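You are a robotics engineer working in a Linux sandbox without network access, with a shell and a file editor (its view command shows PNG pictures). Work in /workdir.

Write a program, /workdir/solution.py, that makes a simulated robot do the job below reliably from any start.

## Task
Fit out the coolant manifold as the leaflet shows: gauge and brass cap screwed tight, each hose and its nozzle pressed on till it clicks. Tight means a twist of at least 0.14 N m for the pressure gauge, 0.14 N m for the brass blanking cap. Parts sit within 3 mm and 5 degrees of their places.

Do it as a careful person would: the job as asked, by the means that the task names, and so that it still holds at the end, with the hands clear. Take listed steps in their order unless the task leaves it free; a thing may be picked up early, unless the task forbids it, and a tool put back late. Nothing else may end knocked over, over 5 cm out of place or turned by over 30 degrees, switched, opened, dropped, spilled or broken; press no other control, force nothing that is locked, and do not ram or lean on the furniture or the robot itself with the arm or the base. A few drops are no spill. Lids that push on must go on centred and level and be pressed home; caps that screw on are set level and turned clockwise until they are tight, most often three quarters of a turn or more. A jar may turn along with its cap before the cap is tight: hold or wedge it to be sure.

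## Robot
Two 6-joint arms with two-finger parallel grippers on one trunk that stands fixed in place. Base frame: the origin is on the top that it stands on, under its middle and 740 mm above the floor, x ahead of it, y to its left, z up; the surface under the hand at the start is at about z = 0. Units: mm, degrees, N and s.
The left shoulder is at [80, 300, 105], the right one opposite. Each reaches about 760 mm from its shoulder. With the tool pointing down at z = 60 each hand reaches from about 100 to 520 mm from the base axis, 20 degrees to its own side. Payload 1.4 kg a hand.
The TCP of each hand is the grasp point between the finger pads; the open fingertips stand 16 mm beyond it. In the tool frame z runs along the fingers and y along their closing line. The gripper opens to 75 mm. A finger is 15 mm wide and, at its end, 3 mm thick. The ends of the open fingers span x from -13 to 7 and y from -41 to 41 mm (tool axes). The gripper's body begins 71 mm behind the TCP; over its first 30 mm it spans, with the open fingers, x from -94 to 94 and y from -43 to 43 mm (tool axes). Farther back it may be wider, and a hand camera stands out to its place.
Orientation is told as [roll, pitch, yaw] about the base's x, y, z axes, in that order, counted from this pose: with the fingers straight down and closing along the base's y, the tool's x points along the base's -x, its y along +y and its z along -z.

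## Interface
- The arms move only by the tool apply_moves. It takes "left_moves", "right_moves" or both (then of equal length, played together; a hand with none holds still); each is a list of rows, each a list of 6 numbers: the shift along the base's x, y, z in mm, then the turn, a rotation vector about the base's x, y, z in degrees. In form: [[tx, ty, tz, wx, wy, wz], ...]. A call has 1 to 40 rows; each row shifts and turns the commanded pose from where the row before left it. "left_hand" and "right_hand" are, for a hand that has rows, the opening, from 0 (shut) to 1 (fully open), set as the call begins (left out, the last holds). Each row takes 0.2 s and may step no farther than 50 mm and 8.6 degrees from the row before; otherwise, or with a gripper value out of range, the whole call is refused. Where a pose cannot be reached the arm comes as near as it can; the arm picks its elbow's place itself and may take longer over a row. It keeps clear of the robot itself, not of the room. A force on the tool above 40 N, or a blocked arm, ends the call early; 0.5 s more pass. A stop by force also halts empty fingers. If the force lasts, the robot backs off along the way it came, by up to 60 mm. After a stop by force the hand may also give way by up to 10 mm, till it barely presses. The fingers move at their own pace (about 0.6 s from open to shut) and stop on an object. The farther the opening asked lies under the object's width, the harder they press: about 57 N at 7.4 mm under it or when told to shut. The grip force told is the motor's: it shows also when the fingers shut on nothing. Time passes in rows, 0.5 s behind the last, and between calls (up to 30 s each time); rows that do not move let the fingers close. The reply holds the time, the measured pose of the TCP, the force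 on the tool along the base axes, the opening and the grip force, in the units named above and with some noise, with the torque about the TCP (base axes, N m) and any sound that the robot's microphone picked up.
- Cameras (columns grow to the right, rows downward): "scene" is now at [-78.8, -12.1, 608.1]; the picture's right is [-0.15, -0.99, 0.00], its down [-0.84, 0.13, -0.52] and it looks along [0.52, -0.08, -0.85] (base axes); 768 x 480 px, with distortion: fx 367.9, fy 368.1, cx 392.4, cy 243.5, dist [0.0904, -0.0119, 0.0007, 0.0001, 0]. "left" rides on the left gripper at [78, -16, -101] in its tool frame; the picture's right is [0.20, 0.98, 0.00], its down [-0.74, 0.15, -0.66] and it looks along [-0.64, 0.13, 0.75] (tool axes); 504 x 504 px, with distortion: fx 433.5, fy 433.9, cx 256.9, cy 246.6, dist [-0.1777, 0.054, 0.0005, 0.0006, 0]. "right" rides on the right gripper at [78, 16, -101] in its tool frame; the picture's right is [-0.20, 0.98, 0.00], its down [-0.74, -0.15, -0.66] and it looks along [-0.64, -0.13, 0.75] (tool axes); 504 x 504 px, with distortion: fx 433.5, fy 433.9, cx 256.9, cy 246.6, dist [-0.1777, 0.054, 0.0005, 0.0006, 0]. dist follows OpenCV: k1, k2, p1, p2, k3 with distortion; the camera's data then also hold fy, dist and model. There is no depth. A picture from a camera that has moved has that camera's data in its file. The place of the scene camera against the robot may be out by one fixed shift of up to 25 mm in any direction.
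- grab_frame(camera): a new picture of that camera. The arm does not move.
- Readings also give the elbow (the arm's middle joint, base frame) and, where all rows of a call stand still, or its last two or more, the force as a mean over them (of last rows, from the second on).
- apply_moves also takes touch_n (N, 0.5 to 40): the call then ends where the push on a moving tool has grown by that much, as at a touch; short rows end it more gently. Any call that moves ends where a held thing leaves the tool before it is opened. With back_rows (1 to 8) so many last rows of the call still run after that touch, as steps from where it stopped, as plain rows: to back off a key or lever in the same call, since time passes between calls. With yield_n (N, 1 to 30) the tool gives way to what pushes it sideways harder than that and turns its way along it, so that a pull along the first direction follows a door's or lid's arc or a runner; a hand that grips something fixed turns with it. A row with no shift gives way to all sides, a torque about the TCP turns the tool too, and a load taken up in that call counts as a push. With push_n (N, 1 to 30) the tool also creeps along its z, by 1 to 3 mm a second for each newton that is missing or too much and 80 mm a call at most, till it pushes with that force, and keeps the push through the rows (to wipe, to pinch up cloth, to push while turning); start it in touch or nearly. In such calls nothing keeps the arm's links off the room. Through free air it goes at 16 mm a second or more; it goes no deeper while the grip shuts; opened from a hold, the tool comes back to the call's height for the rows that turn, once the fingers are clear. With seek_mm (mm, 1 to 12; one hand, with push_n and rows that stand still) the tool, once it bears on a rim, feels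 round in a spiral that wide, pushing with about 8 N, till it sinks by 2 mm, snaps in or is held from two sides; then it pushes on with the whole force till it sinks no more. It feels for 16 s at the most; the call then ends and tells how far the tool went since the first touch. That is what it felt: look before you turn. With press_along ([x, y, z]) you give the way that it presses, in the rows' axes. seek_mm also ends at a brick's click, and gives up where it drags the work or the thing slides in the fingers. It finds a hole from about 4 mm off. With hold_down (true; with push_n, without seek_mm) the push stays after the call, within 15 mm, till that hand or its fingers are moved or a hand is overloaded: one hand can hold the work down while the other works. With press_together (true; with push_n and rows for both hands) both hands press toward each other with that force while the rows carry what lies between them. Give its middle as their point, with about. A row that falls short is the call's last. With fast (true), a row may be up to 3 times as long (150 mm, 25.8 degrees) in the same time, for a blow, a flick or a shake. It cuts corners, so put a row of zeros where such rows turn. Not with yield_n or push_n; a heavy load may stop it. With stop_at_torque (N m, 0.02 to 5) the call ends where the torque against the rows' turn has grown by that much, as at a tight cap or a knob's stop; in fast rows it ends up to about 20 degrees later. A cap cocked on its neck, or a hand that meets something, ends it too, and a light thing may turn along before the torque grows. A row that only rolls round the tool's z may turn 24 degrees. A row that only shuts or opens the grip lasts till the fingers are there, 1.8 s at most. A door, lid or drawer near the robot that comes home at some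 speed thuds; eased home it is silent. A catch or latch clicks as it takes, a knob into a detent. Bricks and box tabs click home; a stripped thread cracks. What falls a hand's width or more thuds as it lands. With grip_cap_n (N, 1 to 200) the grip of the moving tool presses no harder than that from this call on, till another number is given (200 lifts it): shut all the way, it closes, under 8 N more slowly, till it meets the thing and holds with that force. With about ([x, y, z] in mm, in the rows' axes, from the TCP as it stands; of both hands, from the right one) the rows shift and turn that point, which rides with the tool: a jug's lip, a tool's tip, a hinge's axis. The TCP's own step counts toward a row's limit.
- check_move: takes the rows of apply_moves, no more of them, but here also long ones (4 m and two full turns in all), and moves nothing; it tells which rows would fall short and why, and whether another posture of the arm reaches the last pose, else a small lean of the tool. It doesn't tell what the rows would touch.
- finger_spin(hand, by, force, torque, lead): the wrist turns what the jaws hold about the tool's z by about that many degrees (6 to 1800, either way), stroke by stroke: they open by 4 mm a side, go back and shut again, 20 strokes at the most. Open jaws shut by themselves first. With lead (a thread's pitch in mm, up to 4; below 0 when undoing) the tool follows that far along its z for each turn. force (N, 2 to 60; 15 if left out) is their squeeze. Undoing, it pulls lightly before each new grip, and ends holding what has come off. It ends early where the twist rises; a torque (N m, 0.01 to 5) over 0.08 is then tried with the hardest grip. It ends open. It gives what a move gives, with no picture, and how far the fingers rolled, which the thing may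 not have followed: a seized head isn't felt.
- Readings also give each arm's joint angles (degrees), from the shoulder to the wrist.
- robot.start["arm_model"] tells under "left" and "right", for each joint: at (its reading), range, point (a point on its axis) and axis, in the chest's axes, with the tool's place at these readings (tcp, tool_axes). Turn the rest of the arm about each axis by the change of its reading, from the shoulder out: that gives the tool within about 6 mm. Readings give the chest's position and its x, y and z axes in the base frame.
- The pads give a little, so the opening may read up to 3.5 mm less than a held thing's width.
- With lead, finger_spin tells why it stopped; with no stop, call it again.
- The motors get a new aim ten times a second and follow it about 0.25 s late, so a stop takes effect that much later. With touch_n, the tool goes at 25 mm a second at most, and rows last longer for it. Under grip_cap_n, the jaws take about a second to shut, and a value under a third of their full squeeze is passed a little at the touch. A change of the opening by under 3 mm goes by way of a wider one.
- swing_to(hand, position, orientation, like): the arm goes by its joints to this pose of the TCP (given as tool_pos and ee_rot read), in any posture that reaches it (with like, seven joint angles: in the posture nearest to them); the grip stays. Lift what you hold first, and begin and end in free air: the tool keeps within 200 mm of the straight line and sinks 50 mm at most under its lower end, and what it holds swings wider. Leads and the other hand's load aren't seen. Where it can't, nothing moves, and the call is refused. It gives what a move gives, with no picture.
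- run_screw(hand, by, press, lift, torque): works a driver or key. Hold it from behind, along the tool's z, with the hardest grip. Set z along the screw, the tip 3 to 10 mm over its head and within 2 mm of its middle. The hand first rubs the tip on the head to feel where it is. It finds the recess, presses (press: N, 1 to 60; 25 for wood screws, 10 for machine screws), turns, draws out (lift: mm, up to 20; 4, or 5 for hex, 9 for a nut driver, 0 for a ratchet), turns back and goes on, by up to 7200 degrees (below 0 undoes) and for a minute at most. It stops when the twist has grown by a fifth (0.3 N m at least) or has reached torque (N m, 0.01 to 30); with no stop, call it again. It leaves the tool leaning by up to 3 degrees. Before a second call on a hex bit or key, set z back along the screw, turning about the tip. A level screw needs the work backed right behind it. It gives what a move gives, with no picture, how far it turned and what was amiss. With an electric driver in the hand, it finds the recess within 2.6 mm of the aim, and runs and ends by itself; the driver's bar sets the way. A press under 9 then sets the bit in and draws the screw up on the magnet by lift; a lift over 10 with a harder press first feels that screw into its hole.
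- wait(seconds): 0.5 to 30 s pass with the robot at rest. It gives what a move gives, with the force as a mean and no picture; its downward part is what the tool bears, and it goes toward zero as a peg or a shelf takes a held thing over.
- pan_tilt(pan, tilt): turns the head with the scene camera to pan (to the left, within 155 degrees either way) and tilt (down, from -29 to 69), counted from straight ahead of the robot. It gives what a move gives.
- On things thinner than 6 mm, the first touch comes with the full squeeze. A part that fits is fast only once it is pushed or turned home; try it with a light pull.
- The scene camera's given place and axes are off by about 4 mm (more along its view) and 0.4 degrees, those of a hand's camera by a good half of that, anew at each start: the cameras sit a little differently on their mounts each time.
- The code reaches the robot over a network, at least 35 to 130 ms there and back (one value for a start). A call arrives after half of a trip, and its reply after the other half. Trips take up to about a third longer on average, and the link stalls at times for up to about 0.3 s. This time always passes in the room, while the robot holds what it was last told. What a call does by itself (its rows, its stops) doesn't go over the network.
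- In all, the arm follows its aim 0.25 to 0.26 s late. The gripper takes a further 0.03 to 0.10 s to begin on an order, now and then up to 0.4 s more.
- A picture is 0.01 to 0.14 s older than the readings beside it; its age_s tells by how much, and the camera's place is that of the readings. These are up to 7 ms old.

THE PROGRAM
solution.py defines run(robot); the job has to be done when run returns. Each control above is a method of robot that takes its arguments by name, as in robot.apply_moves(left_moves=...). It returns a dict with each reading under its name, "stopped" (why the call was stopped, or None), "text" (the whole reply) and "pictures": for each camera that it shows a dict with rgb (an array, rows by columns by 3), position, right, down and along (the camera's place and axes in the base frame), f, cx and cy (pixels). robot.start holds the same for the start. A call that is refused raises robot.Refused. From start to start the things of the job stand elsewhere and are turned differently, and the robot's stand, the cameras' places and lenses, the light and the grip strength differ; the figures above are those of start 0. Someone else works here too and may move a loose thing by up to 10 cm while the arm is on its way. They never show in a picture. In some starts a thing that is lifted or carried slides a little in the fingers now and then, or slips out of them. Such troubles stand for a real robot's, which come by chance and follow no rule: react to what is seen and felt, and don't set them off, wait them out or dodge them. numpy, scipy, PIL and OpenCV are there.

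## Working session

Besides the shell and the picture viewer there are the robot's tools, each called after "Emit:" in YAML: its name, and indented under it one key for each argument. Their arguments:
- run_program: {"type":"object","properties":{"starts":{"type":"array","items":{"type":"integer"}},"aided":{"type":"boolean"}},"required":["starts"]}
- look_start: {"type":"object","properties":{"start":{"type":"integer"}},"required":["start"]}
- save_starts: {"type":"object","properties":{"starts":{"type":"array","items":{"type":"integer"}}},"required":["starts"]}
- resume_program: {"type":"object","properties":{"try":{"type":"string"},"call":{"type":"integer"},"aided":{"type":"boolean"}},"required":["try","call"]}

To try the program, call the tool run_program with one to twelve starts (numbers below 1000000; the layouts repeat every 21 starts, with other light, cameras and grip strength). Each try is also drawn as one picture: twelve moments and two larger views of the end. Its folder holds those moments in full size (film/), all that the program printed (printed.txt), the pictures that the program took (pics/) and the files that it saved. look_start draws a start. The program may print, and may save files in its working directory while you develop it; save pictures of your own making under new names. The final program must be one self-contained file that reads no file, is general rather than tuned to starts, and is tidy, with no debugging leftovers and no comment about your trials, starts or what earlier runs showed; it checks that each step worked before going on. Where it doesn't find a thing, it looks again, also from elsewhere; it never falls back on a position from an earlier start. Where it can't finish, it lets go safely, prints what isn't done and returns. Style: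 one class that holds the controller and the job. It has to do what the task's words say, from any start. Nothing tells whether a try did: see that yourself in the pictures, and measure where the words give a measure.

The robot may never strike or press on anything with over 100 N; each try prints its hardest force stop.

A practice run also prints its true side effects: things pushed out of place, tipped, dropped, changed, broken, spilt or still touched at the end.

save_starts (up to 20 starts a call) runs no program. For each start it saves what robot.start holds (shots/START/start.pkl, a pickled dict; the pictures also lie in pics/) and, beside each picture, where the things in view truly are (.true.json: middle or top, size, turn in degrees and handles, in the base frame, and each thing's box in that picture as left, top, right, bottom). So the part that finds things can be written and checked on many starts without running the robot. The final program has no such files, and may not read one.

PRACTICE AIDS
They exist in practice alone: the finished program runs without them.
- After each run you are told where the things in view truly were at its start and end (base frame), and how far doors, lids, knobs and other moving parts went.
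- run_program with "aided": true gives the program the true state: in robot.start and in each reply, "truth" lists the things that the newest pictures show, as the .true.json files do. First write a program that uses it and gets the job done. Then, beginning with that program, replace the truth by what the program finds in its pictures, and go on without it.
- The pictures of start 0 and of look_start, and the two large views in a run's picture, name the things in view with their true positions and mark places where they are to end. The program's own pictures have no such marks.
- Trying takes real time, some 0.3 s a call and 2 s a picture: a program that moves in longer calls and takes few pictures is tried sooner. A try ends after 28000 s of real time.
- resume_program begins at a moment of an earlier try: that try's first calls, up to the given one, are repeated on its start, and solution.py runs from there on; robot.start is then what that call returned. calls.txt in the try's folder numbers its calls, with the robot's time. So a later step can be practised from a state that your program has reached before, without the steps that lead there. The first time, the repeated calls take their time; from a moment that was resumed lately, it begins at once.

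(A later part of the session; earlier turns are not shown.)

```bash
cd /workdir; cat dev/src/j_job.py
```

```text
# ---------------------------------------------------------------- the job

PARKED = np.array([0., -30, -5, 45, 0, 0])
DRAWN_IN = np.array([0., -25, 5, 84, 0, 0])
STILL, DOWN = np.zeros((40, 6)), [0, 0, -1]
TURNS = np.arange(0., 360, 10)
BARRED = 100.
SHUT = 1.5  # fingers no wider apart than this hold nothing
LEANS = np.vstack([0 * Z, *(angle * circle(angle // 2 + 2) for angle in range(8, 41, 8))])
SLIPS = np.array([[x, 0, z, 0, tilt, 0.] for x, z, tilt in
                  ((0, 0, 0), (0, 6, 0), (0, -5, 0), (5, 3, 0), (-5, 0, 0), (0, 0, 10), (0, 0, -10))])
TIGHT = .42  # N m: the 0.14 that is asked for, with room for the friction in the reading


class Setback(Exception):
    """A step did not work out; the part is looked for and tried again."""


def tool_rotation(heading, tilt, spin=0.):
    """Fingers tilted from straight down towards a heading, the camera on the low side unless spun."""
    heading, tilt, spin = (np.asarray(angle, float)[..., None] for angle in (heading, tilt, spin))
    return turn(heading * Z) @ turn(-tilt * Y) @ turn(spin * Z) @ TOOL_DOWN


def opening_for(part):
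    return 2 * part.radius + 18


def seeking(attempt):
    """After two misses, the tool feels round for the seat, ever wider."""
    return {"seek_mm": 3 * attempt - 1} if attempt > 1 else {}


def seated(part):
    return Bag(part=part, pose=frame(position=part.seat), stands=True, sure=True)


def standing(part, place):
    return Bag(part=part, pose=frame(position=place), stands=True, sure=True, looks=[], score=1.5, match=.75, sight=-Z)


def best_first(options, cost):
    """The options that are not barred, the cheapest first."""
    return options[np.argsort(cost)[:(cost < BARRED).sum()]]


def lifted(tool):
    return shifted(tool @ frame(position=-25 * Z), 15 * Z)


def raised(tool):
    return shifted(tool, 35 * Z)


def standoff(part, grip):
    """How far back from a grip the fingertips are well clear of the part."""
    return 32 + np.clip(part.height - grip[..., 2, 3], 0, 35) * abs(grip[..., 2, 2])


def way_in(part, pose, grip, away):
    """The tool's poses on its way to a grip on a part, and then away with the part."""
    tool, back = pose @ grip, standoff(part, grip)[..., None] * Z
    return np.stack([tool @ frame(position=-share * back) for share in (1, .6, .25, 0)] + [away(tool)], -3)


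class Job:
    def __init__(self, robot):
        self.robot, self.reading = robot, robot.start
        self.random = np.random.default_rng(0)
        self.arms = [make_arm(robot.start, side) for side in ("left", "right")]
        self.main = None
        self.scene_stand = None
        self.covered = np.zeros(MAP_CELLS.shape[:2], bool)
        self.strewn, self.unseen = self.covered.copy(), ~self.covered
        self.clutter = {}
        self.loose, self.fitted = [], []
        self.failed_grips, self.failed_searches = [], []
        self.head = np.array(robot.start["head pan, tilt"], float)
        self.troubles = Setback, robot.Refused, ValueError, IndexError, cv2.error

    # ------------------------------------------------------------ readings

    def joints(self, arm):
        return backward(arm, inverse(arm.root) @ read_pose(self.reading, arm.side))

    def tool(self, arm):
        return true_tool(arm, self.joints(arm), arm.calibration)

    def opening(self, arm):
        return self.reading[arm.side + "_opening"]

    def force(self, arm):
        return arm.stand[:3, :3] @ self.reading[arm.side + "_contact_force"]

    def is_fitted(self, part):
        return any(thing.part.name == part.name for thing in self.fitted)

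    def other(self, arm):
        return self.arms[arm is self.arms[0]]

    # ------------------------------------------------------------ room

    def hand(self, arm):
        """The hand and what it holds, in the tool's frame."""
        balls = hand_balls(arm, self.opening(arm))
        return np.vstack([balls, moved(arm.held.pose, part_balls(arm.held.part))]) if arm.held else balls

    def links(self, arm):
        return moved(placed_root(arm), link_balls(arm, self.joints(arm)))

    def body(self, arm):
        return np.vstack([self.links(arm), moved(self.tool(arm), self.hand(arm))])

    def trunk(self, arm):
        return moved(placed_root(arm) @ inverse(arm.root), TRUNK)

    def gaps(self, arm, joints, hand):
        """For each posture: the gaps to clutter that may be harmless, to the bench, and to each other thing."""
        links = link_balls(arm, joints).astype(np.float32)
        own = own_gap(moved(forward(arm, joints)[0], hand).astype(np.float32), links)
        hand = moved(true_tool(arm, joints, arm.calibration), hand).astype(np.float32)
        both = np.concatenate([hand, moved(placed_root(arm), links[..., 5:, :]).astype(np.float32)], -2)
        others = np.vstack([self.trunk(arm), self.links(self.other(arm))]).astype(np.float32)
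        doubtful = [prism_gap(on_map(self.clutter[height], hand), hand, height) for height in (LOW, FOREIGN)]
        gaps = [np.minimum(*doubtful), (both[..., 2] - both[..., 3]).min(-1)]
        gaps += [prism_gap(on_map(self.clutter[height], both), both, height) for height in (BULKY, TALL)]
        gaps += [np.min([block_gap(hand, *block) for block in MANIFOLD_BLOCKS], 0)]
        gaps += [part_gap(both, thing) for thing in self.loose + self.fitted]
        return np.stack(gaps + [own + 8, ball_gap(both[..., ::2, :], others) - 5], -1)

    # ------------------------------------------------------------ moving

    def act(self, arm, rows, opening=None, **options):
        """Plays rows, in calls of at most 40, till they end or one is stopped."""
        if opening is not None:
            options[arm.side + "_hand"] = float(np.clip(opening / 75, 0, 1))
        for first in range(0, len(rows), 40):
            options[arm.side + "_moves"] = np.round(rows[first:first + 40], 3).tolist()
            self.reading = self.robot.apply_moves(**options)
            if self.reading["stopped"]:
                break
        return self.reading["stopped"]

    def rows_along(self, arm, path, pace=35., count=None):
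        """Even rows from where the arm is through a path of joint angles."""
        path = np.vstack([self.joints(arm), path])
        fine = np.linspace(path[:-1], path[1:], 12, axis=1).reshape(-1, 6)
        poses = forward(arm, fine)[0]
        steps = step_between(poses[:-1], poses[1:])
        done = np.r_[0, np.cumsum(np.maximum(length(steps[:, :3]), 5 * length(steps[:, 3:])))]
        marks = np.linspace(0, done[-1], (count or int(done[-1] / pace) + 1) + 1)
        poses = forward(arm, np.stack([np.interp(marks, done, column) for column in fine.T], -1))[0]
        return step_between(poses[:-1], poses[1:])

    def is_allowed(self, arm, path):
        rows = self.rows_along(arm, path, count=40)
        return "short" not in self.robot.check_move(**{arm.side + "_moves": rows.tolist()})["text"]

    def ranked_paths(self, arm, vias, goal):
        """Joint paths by pairs of postures and their costs, the cheapest first: short, clear, and low with a part in hand."""
        start, hand = self.joints(arm), self.hand(arm)
        least = np.minimum(self.gaps(arm, np.array([start, goal]), hand).min(0) - 2, 15)
        vias = vias[(joint_room(arm, vias) > 3).all(1) & (link_ends(arm, vias)[..., 3].real > 60).all(1)]
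        corners = np.concatenate([np.tile(start, (len(vias), 1, 1)), vias, np.tile(goal, (len(vias), 1, 1))], 1)
        paths = np.linspace(corners[:, :-1], corners[:, 1:], 12, axis=2).reshape(len(corners), 36, 6)
        gaps = self.gaps(arm, paths, hand)
        dread = 20 * (ramp(gaps, 50, 0) ** 3).sum(-1) + bool(arm.held) * true_tool(arm, paths, arm.calibration)[..., 2, 3] / 30
        clash = np.maximum(least - gaps, 0)[..., 1:].max(1).sum(1)
        cost = (abs(np.diff(paths, axis=1)).max(-1) * (1 + dread[:, 1:])).sum(1) + 1e4 * (clash > 0) + 100 * clash
        return corners[np.argsort(cost), 1:], np.sort(cost)

    def route(self, arm, goal, onward):
        """The best of some raised joint paths that keeps well clear of everything; or None."""
        start = self.joints(arm)
        for spread in (.6, 1.3):
            lift = self.random.normal([0, -18, -12, 0, 0, 0], [7, 12, 14, 14, 6, 6], (40, 2, 6)) * spread
            lift[::2, 1] = lift[::2, 0]
            lift[:8] *= np.linspace(0, .5, 8)[:, None, None]
            vias = start + (goal - start) * np.sort(self.random.uniform(0, 1, (40, 2, 1)), 1) + lift
            paths, cost = self.ranked_paths(arm, vias, goal)
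            for scatter in (4, 3, 2) if arm.held and len(paths) else ():
                vias = np.tile(paths[:8, :2], (5, 1, 1))
                vias[8:] += self.random.normal(0, scatter, vias[8:].shape)
                paths, cost = self.ranked_paths(arm, vias, goal)
            for path in paths[cost < 1e4][:3]:
                if self.is_allowed(arm, np.vstack([path, onward])):
                    return path
        return None

    def travel(self, arm, goals):
        """Goes to the first of these postures that can be reached, and tells which that was.

        A goal may list further postures, which the arm must then be able to go on to.
        """
        for index, goal in enumerate(goals[:12]):
            goal = np.atleast_2d(goal)
            path = self.route(arm, goal[0], goal[1:])
            if path is not None:
                if self.act(arm, np.vstack([self.rows_along(arm, path, 20 if arm.held else 35), STILL[:2]])):
                    raise Setback("the move was stopped: " + self.reading["stopped"])
                return index
        raise Setback("no free way")

    def glide(self, arm, pose, pace=20., still=0, **options):
        """Moves the tool straight to a pose."""
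        start = self.tool(arm)
        path = joints_for(arm, nudged(start, step_between(start, pose) * np.linspace(.2, 1, 5)[:, None]))
        if joint_room(arm, path).min() < -20:
            raise Setback("out of reach")
        return self.act(arm, np.vstack([self.rows_along(arm, path, pace), np.zeros((still, 6))]), **options)

    def settle(self, arm, pose, within=.7):
        """The soft arm stops short of its aim, so the rest is asked for again, with less insistence each time."""
        for slack in (1, 1.2, 1.5, 2, 2.5):
            if length(step_between(self.tool(arm), pose) * [1, 1, 1, .5, .5, .5]) < within * slack:
                return
            if self.glide(arm, pose) or length(self.force(arm)) > 15:
                break
        if length(step_between(self.tool(arm), pose)) > 5:
            raise Setback("the hand does not get to its place")

    def park(self, arm, heading=0):
        posture = PARKED + heading * np.eye(6)[0]
        if abs(self.joints(arm) - posture).max() > 10:
            self.travel(arm, [posture])

    # ------------------------------------------------------------ looking

    def veil_known(self, view, things, but=None):
        """Marks what the robot and these parts hide."""
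        balls = [moved(thing.pose, part_balls(thing.part)) for thing in things if thing.sure and thing is not but]
        veil(view, np.vstack([view.robot, *balls]) + [0, 0, 0, 1])

    def turn_head(self, angles):
        if abs(angles - self.reading["head pan, tilt"]).max() > 2:
            self.reading = self.robot.pan_tilt(pan=float(angles[0]), tilt=float(angles[1]))

    def scene_view(self):
        picture = self.robot.grab_frame(camera="scene")["pictures"]["scene"]
        told = read_camera(picture)
        view = make_view(picture, told)
        first = self.scene_stand is None
        if first:
            manifold = find_manifold(view)
            if manifold is None:
                return None
            self.scene_stand = inverse(manifold)
        view.pose = self.scene_stand @ told
        if first:
            weight = np.diag(np.array([20, 20, 15, .3, .3, 2]) ** -2.)
            view.pose = fit_edges(view, manifold_edges, inverse, view.pose, weight, (5, 3, 2, 2)).pose
            self.scene_stand = view.pose @ inverse(told)
            manifold = inverse(self.scene_stand)
            manifold = frame(turn(turn_of(manifold[:3, :3]) * Z), manifold[:3, 3] * [1, 1, 0])
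            for arm in self.arms:
                arm.stand = inverse(manifold) @ arm.root
            self.main = min(self.arms, key=lambda arm: length(arm.stand[:2, 3]))
        view.robot = np.vstack([*map(self.body, self.arms), self.trunk(self.main)]) + [0, 0, 0, 12]
        return view

    def map_bench(self, view, close=False):
        """Notes what covers the bench. Close views only mend the map of low things such as boards."""
        self.veil_known(view, self.fitted)
        view.depth[manifold_mask(view, MANIFOLD_BLOCKS)] = 0
        cells = np.concatenate([MAP_CELLS, 0 * MAP_CELLS[..., :1]], -1)
        pixels = project(view, cells)
        depth = sample(view.depth, pixels, -FAR)
        shown, covered = depth > .99 * FAR, sample(view.maps["bench"], pixels) < .3
        if close:
            shown &= length(cells - view.pose[:3, 3] - 190 * view.pose[:3, 2]) < 170
        else:
            self.covered = np.where(shown, covered, self.covered) & (abs(MAP_CELLS) > [45, 145]).any(-1)
            self.unseen &= depth < 0
            self.clutter = bulk_maps(self.covered, self.unseen)
        own = cv2.dilate(view.maps["blue"] + view.maps["warm"], np.ones((5, 5)))
        self.strewn = np.where(shown, covered & (sample(own, pixels) < .3), self.strewn)
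        self.clutter[LOW] = distance_map(cv2.medianBlur(self.strewn.astype(np.uint8), 3) > 0)

    def parts_in(self, view, close):
        """The loose parts that a picture shows clear of the manifold and the clutter."""
        self.veil_known(view, self.fitted)
        floor = floor_of(view, 15)
        room = np.min([on_map(self.clutter[height], floor) for height in (BULKY, TALL)], 0)
        allowed = (room > -8) & (length(floor - view.pose[:3, 3]) < (420 if close else 1100))
        found = []
        for family, parts in FAMILIES.items():
            upright = any(thing.sure and thing.part is GAUGE for thing in self.loose + found)
            parts = [part for part in parts if not self.is_fitted(part) and not (upright and part is FALLEN_GAUGE)]
            if parts:
                new = find_parts(view, family, parts, allowed, close, self.loose)
                found += [thing for thing in new if all(apart(thing, old) > 30 for old in found if old.stands)]
        return found

    def hand_view(self, arm):
        """A picture from the hand, placed by the manifold where enough of that shows."""
        picture = self.robot.grab_frame(camera=arm.side)["pictures"][arm.side]
        joints = backward(arm, inverse(arm.root) @ read_camera(picture) @ inverse(arm.mount))
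        pose, slopes = camera_slopes(arm, joints, arm.calibration)
        view = make_view(picture, pose)
        own = self.hand(arm)
        view.robot = moved(pose @ inverse(true_mount(arm, arm.calibration)), own)
        self.veil_known(view, self.fitted + self.loose)
        doubt = slopes @ arm.doubt @ slopes.T + np.diag(PICTURE_SPREAD ** 2)
        span = min(100, 8 * np.sqrt(doubt[:3, :3].trace() / 4 + doubt[3:, 3:].trace() * 4))
        reaches, start = ((12, 8, 5, 3, 2, 2), aim_at_manifold(view, span)) if span > 20 else ((6, 4, 3, 2, 2), None)
        fit = fit_edges(view, manifold_edges, inverse, pose, np.linalg.inv(doubt), reaches, start)
        view.placed = fit.good > (60 if arm.sights else 130) and fit.share > (.45 if arm.sights else .6)
        if view.placed:
            arm.sights.append((joints, fit.pose, loosened(2 * fit.weight, PICTURE_SPREAD)))
            calibrate(arm, 3)
            view.pose = fit.pose
        view.tool = view.pose @ inverse(true_mount(arm, arm.calibration))
        view.robot = np.vstack([moved(view.tool, own), self.links(self.other(arm))[:10]])
        view.drift = view.tool @ inverse(self.tool(arm))
        return view

    def viewpoints(self, arm, target, nearest, farthest, room=30):
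        """Clear postures that show a point beside the fingers, with their lines of sight."""
        *angles, distance = self.random.uniform([-180, -30, -45, nearest], [180, 50, 45, farthest], (3000, 4)).T
        rotation = tool_rotation(*angles)
        sight = rotation @ unit(arm.mount[:3, 2] + .35 * Z) * distance[:, None]
        joints = joints_for(arm, frame(rotation, target - sight - rotation @ arm.mount[:3, 3]))
        usable = np.flatnonzero((joint_room(arm, joints) > 5) & (sight[:, 2] < -.4 * distance))[:500]
        usable = usable[self.gaps(arm, joints[usable], self.hand(arm)).min(-1) > room]
        return joints[usable], sight[usable]

    def learn_arm(self, arm):
        """Calibrates an arm by looking at the manifold: first as a whole, then from the most telling places."""
        for attempt in range(12):
            if len(arm.sights) >= 6:
                return
            self.park(self.other(arm))
            target = np.array([0, self.random.uniform(-40, 40) * bool(arm.sights), 30])
            joints, sight = self.viewpoints(arm, target, *((190, 260, 30) if arm.sights else (320, 380, 50)))
            if not len(joints):
                continue
            cost = angle_between(sight, np.array([.65, 0, -.75])) + self.random.uniform(0, 5 * attempt + 1, len(sight))
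            if arm.sights:
                slopes = camera_slopes(arm, joints, arm.calibration)[1] / PICTURE_SPREAD[:, None]
                gain = np.linalg.slogdet(np.eye(6) + slopes @ arm.doubt @ slopes.transpose(0, 2, 1))[1]
                cost = np.maximum(cost - 20 - 10 * len(arm.sights), 0) / 3 - gain
            with suppress(Setback):
                self.travel(arm, joints[np.argsort(cost)])
                self.hand_view(arm)
        if len(arm.sights) < 3:
            raise Setback(f"the {arm.side} hand's camera does not find the manifold")

    def begin(self):
        """Lifts the arms out of the way, finds the manifold and calibrates the arm that is nearer to it."""
        for arm in self.arms:
            drawn_in = DRAWN_IN + self.joints(arm) * [1, 0, 0, 0, 0, 0]
            self.act(arm, self.rows_along(arm, [drawn_in, PARKED]), opening=50)
        for self.head in [self.head, *np.array([[pan, 55.] for pan in (-30, 30, 0, -60, 60)])]:
            self.turn_head(self.head)
            view = self.scene_view()
            if view:
                self.map_bench(view)
                self.learn_arm(self.main)
                return True
        raise Setback("the manifold is not in sight")
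```

```bash
cd /workdir; sed -n 1,310p dev/src/k_job.py
```

```text
    # ------------------------------------------------------------ keeping track of the loose parts

    def known(self, part):
        return next((thing for thing in self.loose if thing.sure and thing.part.name == part.name), None)

    def forget(self, *things):
        self.loose = [thing for thing in self.loose if not any(thing is gone for gone in things)]

    def note(self, found):
        """Takes in what a picture showed. A colour whose parts are all known leaves no room for guesses."""
        for new in sorted(found, key=lambda thing: -thing.score):
            rival = self.known(new.part)
            if new.sure and rival and apart(new, rival) > 25:
                min(new, rival, key=lambda thing: thing.score).sure = False
            near = [old for old in self.loose
                    if apart(new, old) < (15 if old.sure and new.sure and old is not rival else 25)]
            if all(new.sure and (old is rival or not old.sure or old.score < new.score) for old in near):
                new.looks = max([new.looks] + [old.looks for old in near], key=len)
                self.forget(*near)
                self.loose.append(new)
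        for parts in FAMILIES.values():
            if all(self.known(part) or self.is_fitted(part) for part in parts):
                self.forget(*(old for old in self.loose if not old.sure and old.part.colour == parts[0].colour))

    def survey(self, heading=0, pan=0):
        """Looks over the bench from the head. A part that is not where it was is no longer sure."""
        self.park(self.other(self.main))
        self.park(self.main, heading)
        self.turn_head(self.head + [pan, 0])
        view = self.scene_view()
        self.map_bench(view)
        found = self.parts_in(view, False)
        view.depth[manifold_mask(view, MANIFOLD_BLOCKS)] = 0
        for thing in self.loose:
            thing.looks = thing.looks * (not thing.sure)
            if thing.sure and in_sight(view, middle_of(thing) + 15 * circle(4)).all():
                thing.sure = any(apart(thing, new) < 30 for new in found)
        self.note(found)

    def look_at(self, point, earlier=(), towards=None):
        """Takes a close look at a point, past the things round it, and from a new side or the one asked for."""
        for arm, back in product((self.main, self.other(self.main)), (0, 70)):
            joints, sight = self.viewpoints(arm, point, 180 + back, 260 + back)
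            if len(joints):
                break
        else:
            raise Setback("no hand can look there")
        self.park(self.other(arm))
        if not arm.sights:
            self.learn_arm(arm)
            return self.look_at(point, earlier, towards)
        side = unit(sight * [1, 1, 0])
        cost = 6 * abs(unit(sight)[:, 2] + .72) + length(joints - self.joints(arm)) / 150
        cost += sum(3 * ramp(angle_between(side, before), 70, 0) for before in earlier)
        cost += 0 if towards is None else angle_between(side, towards) / 5
        blockers = [middle_of(thing) for thing in self.loose + self.fitted] + [[0, y, 0] for y in range(-120, 121, 40)]
        for offset in (np.array(blockers) - point) * [1, 1, 0]:
            cost += 2 * ramp(length(np.cross(side, offset)), 35, 15) * (20 < length(offset) < 85)
        order = np.argsort(cost)
        side = side[order[self.travel(arm, joints[order])]]
        view = self.hand_view(arm)
        self.map_bench(view, True)
        view.side, view.found = side, self.parts_in(view, True)
        for new in view.found:
            new.sure = new.sure or any(agree(new, old) for old in self.loose)
        return view

    def inspect(self, thing):
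        """Looks at a thing closely; it is forgotten if nothing like it shows there."""
        earlier, thing.looks = thing.looks, thing.looks + [Z]
        view = self.look_at(middle_of(thing), earlier)
        alike = [new for new in view.found if apart(new, thing) < 45]
        if alike or in_sight(view, middle_of(thing)[None]).all():
            self.forget(thing)
        for new in alike:
            new.looks = earlier + [view.side]
        self.note(view.found)

    def hiding_places(self):
        """Where a part may be that the head does not see: by the arm's foot, behind the manifold, anywhere."""
        by_foot = sorted(self.main.stand[:3, 3] * [1, 1, 0] + 110 * circle(5), key=length)
        rest = [(x, y, 0) for x in (-80, 160, -200) for y in (-100, 100, -240, 240)]
        return np.array([*by_foot[:3], *((50, y, 0) for y in (-140, 0, 140)), *by_foot[3:], *rest]) + 15 * Z

    def search_seat(self, part):
        """A part that slipped from the fingers may have stayed on its seat, where it is not yet fast."""
        if not part.base or self.is_fitted(part.base):
            views = [self.look_at(part.seat + 15 * Z, towards=turn(angle * Z) @ X) for angle in (30, -30)]
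            share, pose = self.presence(seated(part), views)
            if share > .6:
                self.loose.append(standing(part, part.seat))
                self.loose[-1].pose, self.loose[-1].stands, self.loose[-1].looks = shifted(pose, 4 * Z), False, [Z]

    def search_at(self, place):
        self.note(self.look_at(place).found)

    def locate(self, part):
        """Finds a part, and has a fresh close look at it and at whatever is only guessed at nearby."""
        self.survey()
        places = [(self.search_at, place) for place in self.hiding_places()]
        searches = [(self.survey, 50), (self.survey, -50), *places[:6], (self.search_seat, part),
                    (self.survey, 0, 45), (self.survey, 0, -45), *places[6:]]
        reach = WORKPLACE - 30
        for _ in range(60):
            thing = self.known(part)
            if thing:
                ends = np.array([middle_of(thing), part.seat])[:, :2]
                doubts = [other for other in self.loose if not other.looks and (
                    other is thing or not other.sure and length(ends - middle_of(other)[:2]).min() < 110)]
                if not doubts:
                    return thing
            else:
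                doubts = [guess for guess in self.loose if not guess.sure and guess.part.colour == part.colour
                          and len(guess.looks) < 3 and length(middle_of(guess)) < reach]
            with suppress(Setback):
                if doubts:
                    self.inspect(min(doubts, key=lambda it: (len(it.looks), it.part is not part, -it.match)))
                elif searches:
                    search, *arguments = searches.pop(0)
                    reach += 10
                    search(*arguments)
                else:
                    break
        self.failed_searches.append(part.name)
        raise Setback("it is not to be found")

    # ------------------------------------------------------------ choosing how to take and to put

    def strain(self, arm, poses, opening):
        """What each series of tool poses costs in closeness to things and to the joints' ends."""
        joints = joints_for(arm, poses)
        room = joint_room(arm, joints).min(-1)
        cost = np.full(room.shape, np.inf)
        usable = (room > 3) & (abs(np.diff(joints, axis=-2)) < 60).all((-1, -2))
        if usable.any():
            gaps = self.gaps(arm, joints[usable], hand_balls(arm, opening) * [1, 1, 1, 1.15]).min(-2)
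            clash = np.maximum(.5 - gaps[:, 1:], 0).sum(-1)
            cost[usable] = (12 * ramp(gaps[:, 0], 5, -5) ** 2 + 3 * ramp(gaps[:, 1], 5, 0) ** 2
                            + 12 * (ramp(gaps[:, 2:], 16, 0) ** 3).sum(-1) + 3 * ramp(room[usable], 20, 0) ** 2
                            + BARRED * (clash > 0) + 4 * clash)
            sight = moved(poses[usable][:, 3], ball_chain(arm.mount[:3, 3], PINCH, 6, 12)[2:9])
            blind = [part_gap(sight, thing) for thing in self.loose + self.fitted] + [block_gap(sight, *MANIFOLD_BLOCKS[0])]
            cost[usable] += 4 * ramp(np.array(blind), 6, -4).sum(0)
        return cost

    def takings(self, arm, thing, leans, heights):
        """Grips on a part and their costs: the best of each side and lean, narrowed down in a few rounds."""
        part, tilt = thing.part, angle_between(thing.pose[:3, 2], Z)
        low, high = np.array([[-200, leans[0], heights[0], -4], [200, leans[1], heights[1], 4]])
        tried = self.random.uniform(low, high, (6000, 4))
        for spread in (1, .5, 0):
            heading, lean, height, short = tried.T
            short = np.maximum(short, 0)
            grips = frame(tool_rotation(heading, lean), np.outer(height, Z)) @ frame(position=-PINCH - np.outer(short, Z))
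            tools = thing.pose @ grips
            likely = np.flatnonzero((tools[:, 2, 2] < -.45) & (abs(tools[:, 2, 1]) < .5)
                                    & (joint_room(arm, joints_for(arm, tools)) > 3))[:400]
            cost = (((lean - 28 * (not part.threaded)) / 22) ** 2).clip(max=6) + .3 * short + 40 * tools[:, 2, 1] ** 2
            cost += part.threaded * (tilt > 25) * np.maximum(abs(lean) - tilt + 45, 0) / 3
            cost += sum(12 * (length(step_between(failed, tools)) < 30) for failed in self.failed_grips)
            cost = cost[likely] + self.strain(arm, way_in(part, thing.pose, grips[likely], lifted), opening_for(part))
            order = np.argsort(cost)
            kinds = np.round(tried[likely[order], :2] / [25, 12])
            order = order[np.sort(np.unique(kinds, axis=0, return_index=True)[1])[:40]]
            if not spread or not len(order):
                break
            tried = np.tile(tried[likely[order]], (20, 1))
            tried[len(order):] += self.random.normal(0, spread, tried[len(order):].shape) * [8, 5, 3, 2]
            tried = tried.clip(low, high)
        order = order[cost[order] < BARRED]
        return grips[likely[order]], cost[order]

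    def seatings(self, arm, part, grips):
        """The part's poses on its seat, and what each of them costs with each grip."""
        poses = frame(turn(np.outer(TURNS, Z)), part.seat)
        return poses, self.strain(arm, way_in(part, poses, grips[:, None], raised), opening_for(part))

    def restings(self, arm, part, grip, spot):
        """Poses in which the part may be let go on a spot of the bench, and their costs: least if it will stand."""
        tilts = np.arange(-180, 180, 6)
        rotations = turn(np.outer(tilts, unit(grip[:3, 1] * [1, 1, 0])))
        rest = part.falls_to[abs(tilts)]
        tipping = np.where(rest > 0, 45, np.sum(part.falls_to == 0))
        cost = 14 * ((abs(tilts) - rest) / tipping) ** 2 + (15 + rest / 6) * (rest > 0)
        usable = ((rotations @ grip[:3, 2])[:, 2] < -.5) & (part.falls_to[(abs(tilts) * 1.15).clip(max=180).astype(int)] == rest)
        chosen = best_first(np.arange(len(tilts)), cost + BARRED * ~usable)[:6]
        rotations = turn(np.outer(TURNS[::2], Z)) @ rotations[chosen, None]
        axes = rotations[..., 2]
        poses = frame(rotations, spot - axes * [1, 1, 0] * part.height / 2 + part.foot[abs(tilts[chosen]), None, None] * Z)
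        crosswise = length(np.cross(axes, unit(spot - self.main.stand[:3, 3]))) * (rest[chosen, None] > 0)
        cost = cost[chosen, None] + 5 * crosswise + self.strain(arm, way_in(part, poses, grip, raised), opening_for(part))
        return poses.reshape(-1, 4, 4), cost.ravel()

    def stroke(self, arm, part, grip):
        """The longest clear clockwise turn of the hand over the part's nipple, as its first and last angle."""
        free = self.seatings(arm, part, grip[None])[1][0] < 9
        runs = np.array([np.cumprod(np.roll(free, -i)).sum() for i in range(len(free))])
        last = TURNS[runs.argmax()]
        return last + (runs.max() - 1) * (TURNS[1] - TURNS[0]), last

    @contextmanager
    def at_turn_of(self, thing):
        """Has the bench and the manifold as they will be when it is this part's turn."""
        loose, fitted = self.loose, self.fitted
        earlier = list(takewhile(lambda part: part.name != thing.part.name, PARTS))
        self.fitted = fitted + [seated(part) for part in earlier if not self.is_fitted(part)]
        self.loose = [thing] + [other for other in loose if not other.sure
                                or other.part.name != thing.part.name and not self.is_fitted(other.part)]
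        try:
            yield
        finally:
            self.loose, self.fitted = loose, fitted

    def direct(self, thing):
        """The grips with which the main arm can take a part straight to its seat, and the least cost."""
        part = thing.part
        if part.threaded and thing.pose[2, 2] < .99:
            return [], BARRED
        with self.at_turn_of(thing):
            grips, cost = self.takings(self.main, thing, (0, 0) if part.threaded else (-85, 85), part.hold)
            if len(grips) and part.threaded:
                cost += BARRED * (np.subtract(*self.stroke(self.main, part, grips[0])) < 40)
            elif len(grips):
                cost += self.seatings(self.main, part, grips)[1].min(1)
        return best_first(grips, cost), cost.min(initial=BARRED)

    def free_spots(self, place):
        """A few bare spots of the bench where the main arm works well, not far from a place."""
        spots = self.random.uniform([-300, -350, 0], [200, 350, 0], (2000, 3))
        reach = length((spots - self.main.stand[:3, 3])[:, :2])
        room = np.min([on_map(self.clutter[LOW], spots), on_map(self.clutter[BULKY], spots) - 60,
                       on_map(self.clutter[TALL], spots) - 90, length(np.maximum(abs(spots) - [60, 145, 0], 0)),
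                       length(spots - self.trunk(self.main)[0, :3]) - 130,
                       *(length((spots - middle_of(other))[:, :2]) - 25 for other in self.loose)], 0)
        cost = 300 * ramp(room, 70, 30) + 3 * np.maximum(abs(reach - 270) - 80, 0) + length(spots - place) / 3
        cost += 1e4 * (room < 25)
        for _ in range(4):
            spot = spots[cost.argmin()]
            cost += 1e4 * (length(spots - spot) < 60)
            yield spot

    def removal(self, thing, limit):
        """A way to put a part on a handier spot that costs less than the limit; or None."""
        part, best = thing.part, None
        spots = [(spot, self.direct(standing(part, spot))[1]) for spot in self.free_spots(middle_of(thing))]
        holds = [part.hold] + [(part.height - 9, part.height - 4)] * (part.colour == "orange")
        for arm in (self.main, self.other(self.main)):
            for heights in holds:
                grips, cost = self.takings(arm, thing, (-180, 180) if thing.pose[2, 2] < .9 else (-60, 66), heights)
                for spot, onward in spots if len(grips) else ():
                    total = cost[:16] + [self.restings(arm, part, grip, spot)[1].min(initial=BARRED) for grip in grips[:16]]
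                    if total.min() + onward < limit:
                        limit = total.min() + onward - 3
                        best = Bag(arm=arm, thing=thing, grips=best_first(grips[:16], total), spot=spot)
            limit -= 15 * bool(best)
        return best

    def hindrances(self, thing):
        """The loose parts round a part and its seat; first those without which it could be taken."""
        loose, ends, ranks = self.loose, np.array([middle_of(thing), thing.part.seat]), []
        for other in loose:
            distance = length(ends - middle_of(other)).min()
            if other.sure and other is not thing and distance < 130:
                self.loose = [it for it in loose if it is not other]
                ranks.append((self.direct(thing)[1] >= BARRED and not self.removal(thing, BARRED), distance, other))
                self.loose = loose
        return [rank[2] for rank in sorted(ranks, key=lambda rank: rank[:2])]

    # ------------------------------------------------------------ handling

    def sight_again(self, arm, thing, near):
        """Looks at the part ahead of the fingers, and gives its pose as the arm's readings have it.

        Where the picture is not plain, it can only nudge what the earlier look has told.
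        """
        view = self.hand_view(arm)
        self.veil_known(view, self.fitted + self.loose, thing)
        family = next(name for name, parts in FAMILIES.items() if any(part is thing.part for part in parts))
        evidence, again = evidence_for(view, family), Bag(**vars(thing))
        fit_resting(view, again, (14, 9, 6, 4, 3, 2))
        grade(view, evidence, again, 1)
        if clarity(again) < 1.3 and not near:
            allowed = length(floor_of(view, middle_of(thing)[2]) - middle_of(thing)) < 45
            found = find_parts(view, family, [thing.part], allowed, True)
            again = max([again] + found, key=clarity)
        if clarity(again) < 1.25 or again.shown < .65:
            fit = fit_part(view, thing.part, thing.pose, (.6, .6, .2, .3, .3, .3), (6, 4, 3, 2))
            again.pose = fit.pose
            grade(view, evidence, again, 1)
            if again.shown > .15 and again.fill < 0 and fit.share < .5:
                raise Setback("it is not where it was")
        axis = again.pose[:3, 2]
        if axis @ thing.pose[:3, 2] < .85:
            raise Setback("it lies otherwise than it seemed")
        thing.pose = frame(swing(thing.pose[:3, 2], axis) @ thing.pose[:3, :3], again.pose[:3, 3])
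        return inverse(view.drift) @ thing.pose

    def grasp(self, arm, thing, grips):
        """Closes the fingers on a part with the first of these grips that can be reached."""
        part = thing.part
        self.park(self.other(arm))
        self.act(arm, STILL[:1], opening_for(part))
        grip = grips[self.travel(arm, joints_for(arm, way_in(part, thing.pose, grips, lifted)))]
        self.failed_grips.append(thing.pose @ grip)
        for near, back in enumerate((16, 0)):
            pose = thing.pose if self.is_fitted(part) else self.sight_again(arm, thing, near)
            goal = pose @ grip @ frame(position=-back * Z)
            if self.glide(arm, goal, 8, touch_n=9) and length((self.tool(arm) - goal)[:3, 3]) > 5:
                raise Setback("the fingers met something")
```

```bash
cd /workdir; sed -n 311,620p dev/src/k_job.py
```

```text
            self.settle(arm, goal, 1.3)
        self.act(arm, STILL[:1], 0)
        narrowest = 2 * np.interp(carry(grip, [PINCH])[0, 2] + 5, *part.profile.T[::-1])
        if not max(narrowest - 5, SHUT) < self.opening(arm) < 2 * part.radius + 2.5:
            raise Setback("the fingers did not close on it")
        self.failed_grips.pop()
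        arm.held = Bag(part=part, pose=inverse(grip), spread=(1.5, .7, 1.5, .5, .6 if thing.stands else 4, .5))

    def pick(self, arm, thing, grips):
        self.grasp(arm, thing, grips)
        self.forget(thing)
        goal = lifted(self.tool(arm))
        self.glide(arm, shifted(self.tool(arm), 15 * Z), 8)
        self.glide(arm, goal, 8, 2)
        self.check_hold(arm, self.hand_view(arm))

    def check_hold(self, arm, view):
        """Sees how the part sits between the fingers, in which it may have slid or turned."""
        held, part = arm.held, arm.held.part
        if self.opening(arm) < SHUT:
            arm.held = None
            raise Setback("it slipped out of the fingers")
        own = Bag(**{**vars(view), "pose": true_mount(arm, arm.calibration), "depth": view.depth.copy()})
        alike = [moved(inverse(view.tool) @ other.pose, part_balls(other.part) + [0, 0, 0, 2])
                 for other in self.loose + self.fitted if other.sure and other.part.colour == part.colour]
        veil(own, np.vstack([hand_balls(arm, self.opening(arm)), *alike]))
        own.depth[(own.depth < FAR) | manifold_mask(view, SPIGOT_BLOCKS * (part.colour == "orange"))] = 0
        steady = fit_part(own, part, held.pose, held.spread, (7, 4, 3, 2, 2))
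        pinch = frame(position=PINCH)
        slips = nudged(pinch, SLIPS) @ inverse(pinch) @ held.pose
        slid = max((fit_part(own, part, pose, (4, 1, 4, 1, 6, 1), (10, 6, 4, 3, 2, 2)) for pose in slips),
                   key=lambda fit: fit.good)
        held.pose, held.spread = (slid if slid.good > 1.2 * steady.good + 5 else steady).pose, np.full(6, .1)

    def bring(self, arm, poses):
        """Carries the held part over the first of these poses that can be reached, and gives that pose."""
        tools = poses @ inverse(arm.held.pose)
        return poses[self.travel(arm, joints_for(arm, np.stack([raised(tools), tools], 1)))]

    def line_up(self, arm, gap):
        """Brings the held part upright to this gap above what it goes on, by eye."""
        part = arm.held.part
        for attempt in range(4):
            view = self.hand_view(arm)
            self.check_hold(arm, view)
            seat = part.seat
            if part.base:
                base = next(thing for thing in self.fitted if thing.part is part.base)
                self.veil_known(view, self.fitted, base)
                fit = fit_part(view, base.part, base.pose, (2, 2, 1, .7, .7, .7))
                if fit.share > .6:
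                    seat = carry(fit.pose, [part.seat - base.part.seat])[0]
            now = view.tool @ arm.held.pose
            wanted = aligned(now, Z, seat + (OVERLAP + gap) * Z)
            if length(step_between(now, wanted) * [1, 1, .4, .5, .5, .5]) < 1.3:
                break
            goal = inverse(view.drift) @ wanted @ inverse(arm.held.pose)
            self.glide(arm, goal, 8)
            self.settle(arm, goal)
        return seat - (view.drift @ self.tool(arm) - self.tool(arm))[:3, 3]

    def foot(self, arm):
        return (self.tool(arm) @ arm.held.pose)[:3, 3]

    def ease(self, arm, axis=Z):
        """Takes the strain off the held part and puts its axis right, for the arm bends as it presses."""
        for _ in range(7):
            now, force = self.tool(arm) @ arm.held.pose, self.force(arm)
            if length(force) < 3 and angle_between(now[:3, 2], axis) < .8:
                break
            goal = aligned(now, axis, now[:3, 3] + .8 * force * (length(force) > 2)) @ inverse(arm.held.pose)
            self.glide(arm, goal, 8, 2)

    def let_go(self, arm, axis=Z):
        """Opens, and draws the fingers back the way they point."""
        part, grip = arm.held.part, inverse(arm.held.pose)
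        self.ease(arm, axis)
        self.act(arm, STILL[:1], opening_for(part))
        arm.held = None
        self.glide(arm, self.tool(arm) @ frame(position=-standoff(part, grip) * Z), 8, 2)

    def set_down(self, arm, spot):
        part = arm.held.part
        pose = self.bring(arm, best_first(*self.restings(arm, part, inverse(arm.held.pose), spot)))
        self.check_hold(arm, self.hand_view(arm))
        goal = aligned(self.tool(arm) @ arm.held.pose, pose[:3, 2], pose[:3, 3] + 7 * Z) @ inverse(arm.held.pose)
        if not self.glide(arm, goal, 8, touch_n=8):
            self.settle(arm, goal, 1.5)
        self.act(arm, STILL[:10], push_n=3, press_along=DOWN)
        thing = standing(part, self.foot(arm) * [1, 1, 0])
        if part.falls_to[int(angle_between(pose[:3, 2], Z))]:
            thing.pose, thing.stands = pose, False
        self.loose.append(thing)
        self.let_go(arm, pose[:3, 2])

    def press_on(self, arm):
        part = arm.held.part
        poses, cost = self.seatings(arm, part, inverse(arm.held.pose)[None])
        self.bring(arm, best_first(poses, cost[0]))
        for attempt in range(4):
            seat = self.line_up(arm, 3)
            self.act(arm, STILL[:15], push_n=15 + 2 * attempt, press_along=DOWN, **seeking(attempt))
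            if "snap" in self.reading["text"]:
                return
            self.ease(arm)
            self.glide(arm, shifted(self.tool(arm), 12 * Z), 8, 2)
        raise Setback("it does not click")

    def twist(self, arm, goal, angle, **options):
        """Turns the tool clockwise about the upright through the held part's seat, and sinks with the thread."""
        part = arm.held.part
        angles = np.linspace(0, angle, 2 + int(abs(angle) / 15))[1:]
        about = frame(position=part.seat)
        poses = about @ frame(turn(np.outer(-angles, Z)), np.outer(-angles * PITCH / 360, Z)) @ inverse(about) @ goal
        joints = joints_for(arm, np.concatenate([goal[None], poses]))
        return self.act(arm, self.rows_along(arm, joints[1:] - joints[0] + self.joints(arm)), **options)

    def screw_on(self, arm):
        part = arm.held.part
        first, last = self.stroke(arm, part, inverse(arm.held.pose))
        first = min(first, last + 170)
        self.bring(arm, frame(turn(np.outer(np.arange(first, last + 20, -10), Z)), part.seat))
        for attempt in range(4):
            seat = self.line_up(arm, 2)
            self.act(arm, STILL[:12], push_n=5, press_along=DOWN, **seeking(attempt))
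            if self.foot(arm)[2] < seat[2] + 6.2:
                break
            self.ease(arm)
            self.glide(arm, shifted(self.tool(arm), 10 * Z), 8, 2)
        else:
            raise Setback("it does not go on its nipple")
        grip, turned, slow = inverse(arm.held.pose), 0, 0

        def angle():
            """The part's turn on its seat, as the grip gives it, near the stroke."""
            now = (self.tool(arm) @ arm.held.pose)[:2, 0]
            return (np.degrees(np.arctan2(now[1], now[0])) - last + 90) % 360 + last - 90

        while turned < 1600:
            before = angle()
            if before < last + 4:
                self.ease(arm)
                self.act(arm, STILL[:1], opening_for(part))
                self.twist(arm, self.tool(arm), before - first)
                height = max(4.5 - turned * PITCH / 360, 0)
                self.settle(arm, frame(turn(first * Z), seat + height * Z) @ grip, 1)
                self.act(arm, STILL[:1], 0)
                continue
            if slow:
                self.twist(arm, self.tool(arm), 3)
                self.act(arm, STILL[:2])
                torque = self.reading[arm.side + "_moment"][2]
                if torque > TIGHT:
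                    return
                slow = 6 if torque > .1 else slow - 1
            else:
                push = dict(push_n=4, press_along=DOWN) if turned < 60 else {}
                slow = 6 * bool(self.twist(arm, self.tool(arm), before - last, stop_at_torque=.14, **push))
            turned += max(before - angle(), 1)
        raise Setback("it does not get tight")

    # ------------------------------------------------------------ checking the work

    def fills(self, view, thing, poses):
        """For each pose of a part on the manifold: the pixels with its colour, and all its pixels in sight."""
        self.veil_known(view, self.fitted + self.loose, thing)
        view.depth[view.depth > length(middle_of(thing) - view.pose[:3, 3])] = FAR
        shown = (view.depth == FAR).astype(np.float32)
        images = shown * view.maps[thing.part.colour], shown
        masks = [silhouette(view, thing.part, pose, 1) for pose in poses]
        return np.array([[(patch(image, corner, mask.shape) * mask).sum() for mask, corner in masks] for image in images])

    def presence(self, thing, views):
        """How fully a part's seat shows its colour, and the pose that explains that best.

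        The first is nan where the pictures do not tell, as with brass on brass.
        """
        poses = frame(turn(LEANS if thing.part.base else LEANS[:1]), thing.part.seat)
        coloured, shown = sum(self.fills(view, thing, poses) for view in views)
        best = np.argmax(2 * coloured - shown)
        return coloured[best] / shown[best] if shown[best] > 200 and thing.part is not CAP else np.nan, poses[best]

    def axis_of(self, thing, views):
        """A nozzle's axis. Each picture tells only how it leans across the line of sight."""
        normals = list(.15 * thing.pose[:3, :2].T)
        for view in views:
            self.fills(view, thing, [])
            fit = fit_part(view, thing.part, thing.pose, (2, 2, 2, 5, 5, 5))
            if fit.share > .6 and fit.good > 30:
                normals.append(unit(np.cross(thing.part.seat - view.pose[:3, 3], fit.pose[:3, 2])))
        normals = np.array(normals)
        return unit(np.r_[np.linalg.lstsq(normals[:, :2], -normals[:, 2], rcond=None)[0], 1])

    def review(self):
        """Looks at the work from three sides; notes which parts have come off and how the nozzles lean."""
        self.act(self.main, STILL[:1], 75)
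        views = [self.look_at(115 * Z, towards=turn(angle * Z) @ X) for angle in (45, 0, -45)]
        for thing in list(self.fitted):
            share, thing.pose = self.presence(thing, views)
            if share < .35:
                self.fitted = [other for other in self.fitted if thing.part.name not in
                               (other.part.name, other.part.base and other.part.base.name)]
            elif thing.part.base:
                thing.pose = frame(swing(Z, self.axis_of(thing, views)), thing.part.seat)
        return True

    def leaning(self):
        return [thing for thing in self.fitted if angle_between(thing.pose[:3, 2], Z) > 3]

    def straighten(self, thing):
        """Stands a nozzle upright on its ball, and presses it home again."""
        self.grasp(self.main, thing, self.takings(self.main, thing, (0, 66), thing.part.hold)[0])
        self.ease(self.main)
        self.act(self.main, STILL[:10], push_n=12, press_along=DOWN)
        self.let_go(self.main)
        thing.pose = seated(thing.part).pose

    # ------------------------------------------------------------ the whole job

    def fetch(self, part):
        """Finds a part and the grips that take it to its seat; first moves it, or what is in the way, if need be."""
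        for tries_left in range(4, -1, -1):
            thing = self.locate(part)
            grips, cost = self.direct(thing)
            move = self.removal(thing, cost - 8) if cost > 15 and tries_left else None
            if not move and len(grips):
                return thing, grips
            for other in () if move else self.hindrances(thing):
                move = move or self.removal(other, BARRED)
            if not move:
                break
            if not move.arm.sights:
                self.learn_arm(move.arm)
                continue
            self.pick(move.arm, move.thing, move.grips)
            self.set_down(move.arm, move.spot)
        raise Setback("no hand can get at it")

    def fit(self, part):
        """Takes a part from the bench to its seat, and sees that it stays there."""
        arm, thing = self.main, seated(part)
        self.pick(arm, *self.fetch(part))
        (self.screw_on if part.threaded else self.press_on)(arm)
        self.fitted.append(thing)
        self.let_go(arm)
        if not part.threaded and self.presence(thing, [self.hand_view(arm)])[0] < .25:
            self.fitted.pop()
            raise Setback("it did not stay on")

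    def recover(self):
        """After a setback: nothing stays in the fingers, and they come clear."""
        for arm in self.arms:
            for spot in self.free_spots(self.tool(arm)[:3, 3]):
                with suppress(*self.troubles):
                    if arm.held and self.opening(arm) > SHUT and not self.is_fitted(arm.held.part):
                        self.set_down(arm, spot)
            held, arm.held = arm.held, None
            with suppress(*self.troubles):
                if self.tool(arm)[2, 3] < 200:
                    self.act(arm, STILL[:1], opening_for(held.part) if held else max(self.opening(arm), 30))
                    self.glide(arm, self.tool(arm) @ frame(position=-40 * Z), 8, 2)

    def attempt(self, step, *arguments):
        """Does a step; if it fails, says why and makes the hands ready to go on."""
        try:
            return step(*arguments)
        except self.troubles as trouble:
            print(f"Setback in {step.__name__}: {trouble}")
            self.recover()

    def assemble(self, tries):
        """Fits what is missing, in the leaflet's order. Hoses hem the arm in, so later parts are first put handy."""
        for index, part in enumerate(PARTS):
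            if part is LONG_HOSE and not self.is_fitted(part):
                for later in PARTS[index + 1:]:
                    if not self.is_fitted(later):
                        self.attempt(self.fetch, later) or self.attempt(self.fetch, later)
            for _ in range(tries):
                ready = not part.base or self.is_fitted(part.base)
                if ready and not self.is_fitted(part) and self.failed_searches.count(part.name) < 3:
                    self.attempt(self.fit, part)

    def work(self):
        if self.attempt(self.begin):
            for tries in (6, 3, 1, 0, 0):
                self.assemble(tries)
                for thing in self.leaning():
                    self.attempt(self.straighten, thing)
                if self.attempt(self.review) and len(self.fitted) == len(PARTS) and not self.leaning():
                    break
            for arm in self.arms:
                self.attempt(self.park, arm)
        faults = [part.name + " not fitted" for part in PARTS if not self.is_fitted(part)]
        faults += [thing.part.name + " not upright" for thing in self.leaning()]
        print("Not done: " + ", ".join(faults) if faults else "The manifold is fitted out.")


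def run(robot):
    Job(robot).work()
```

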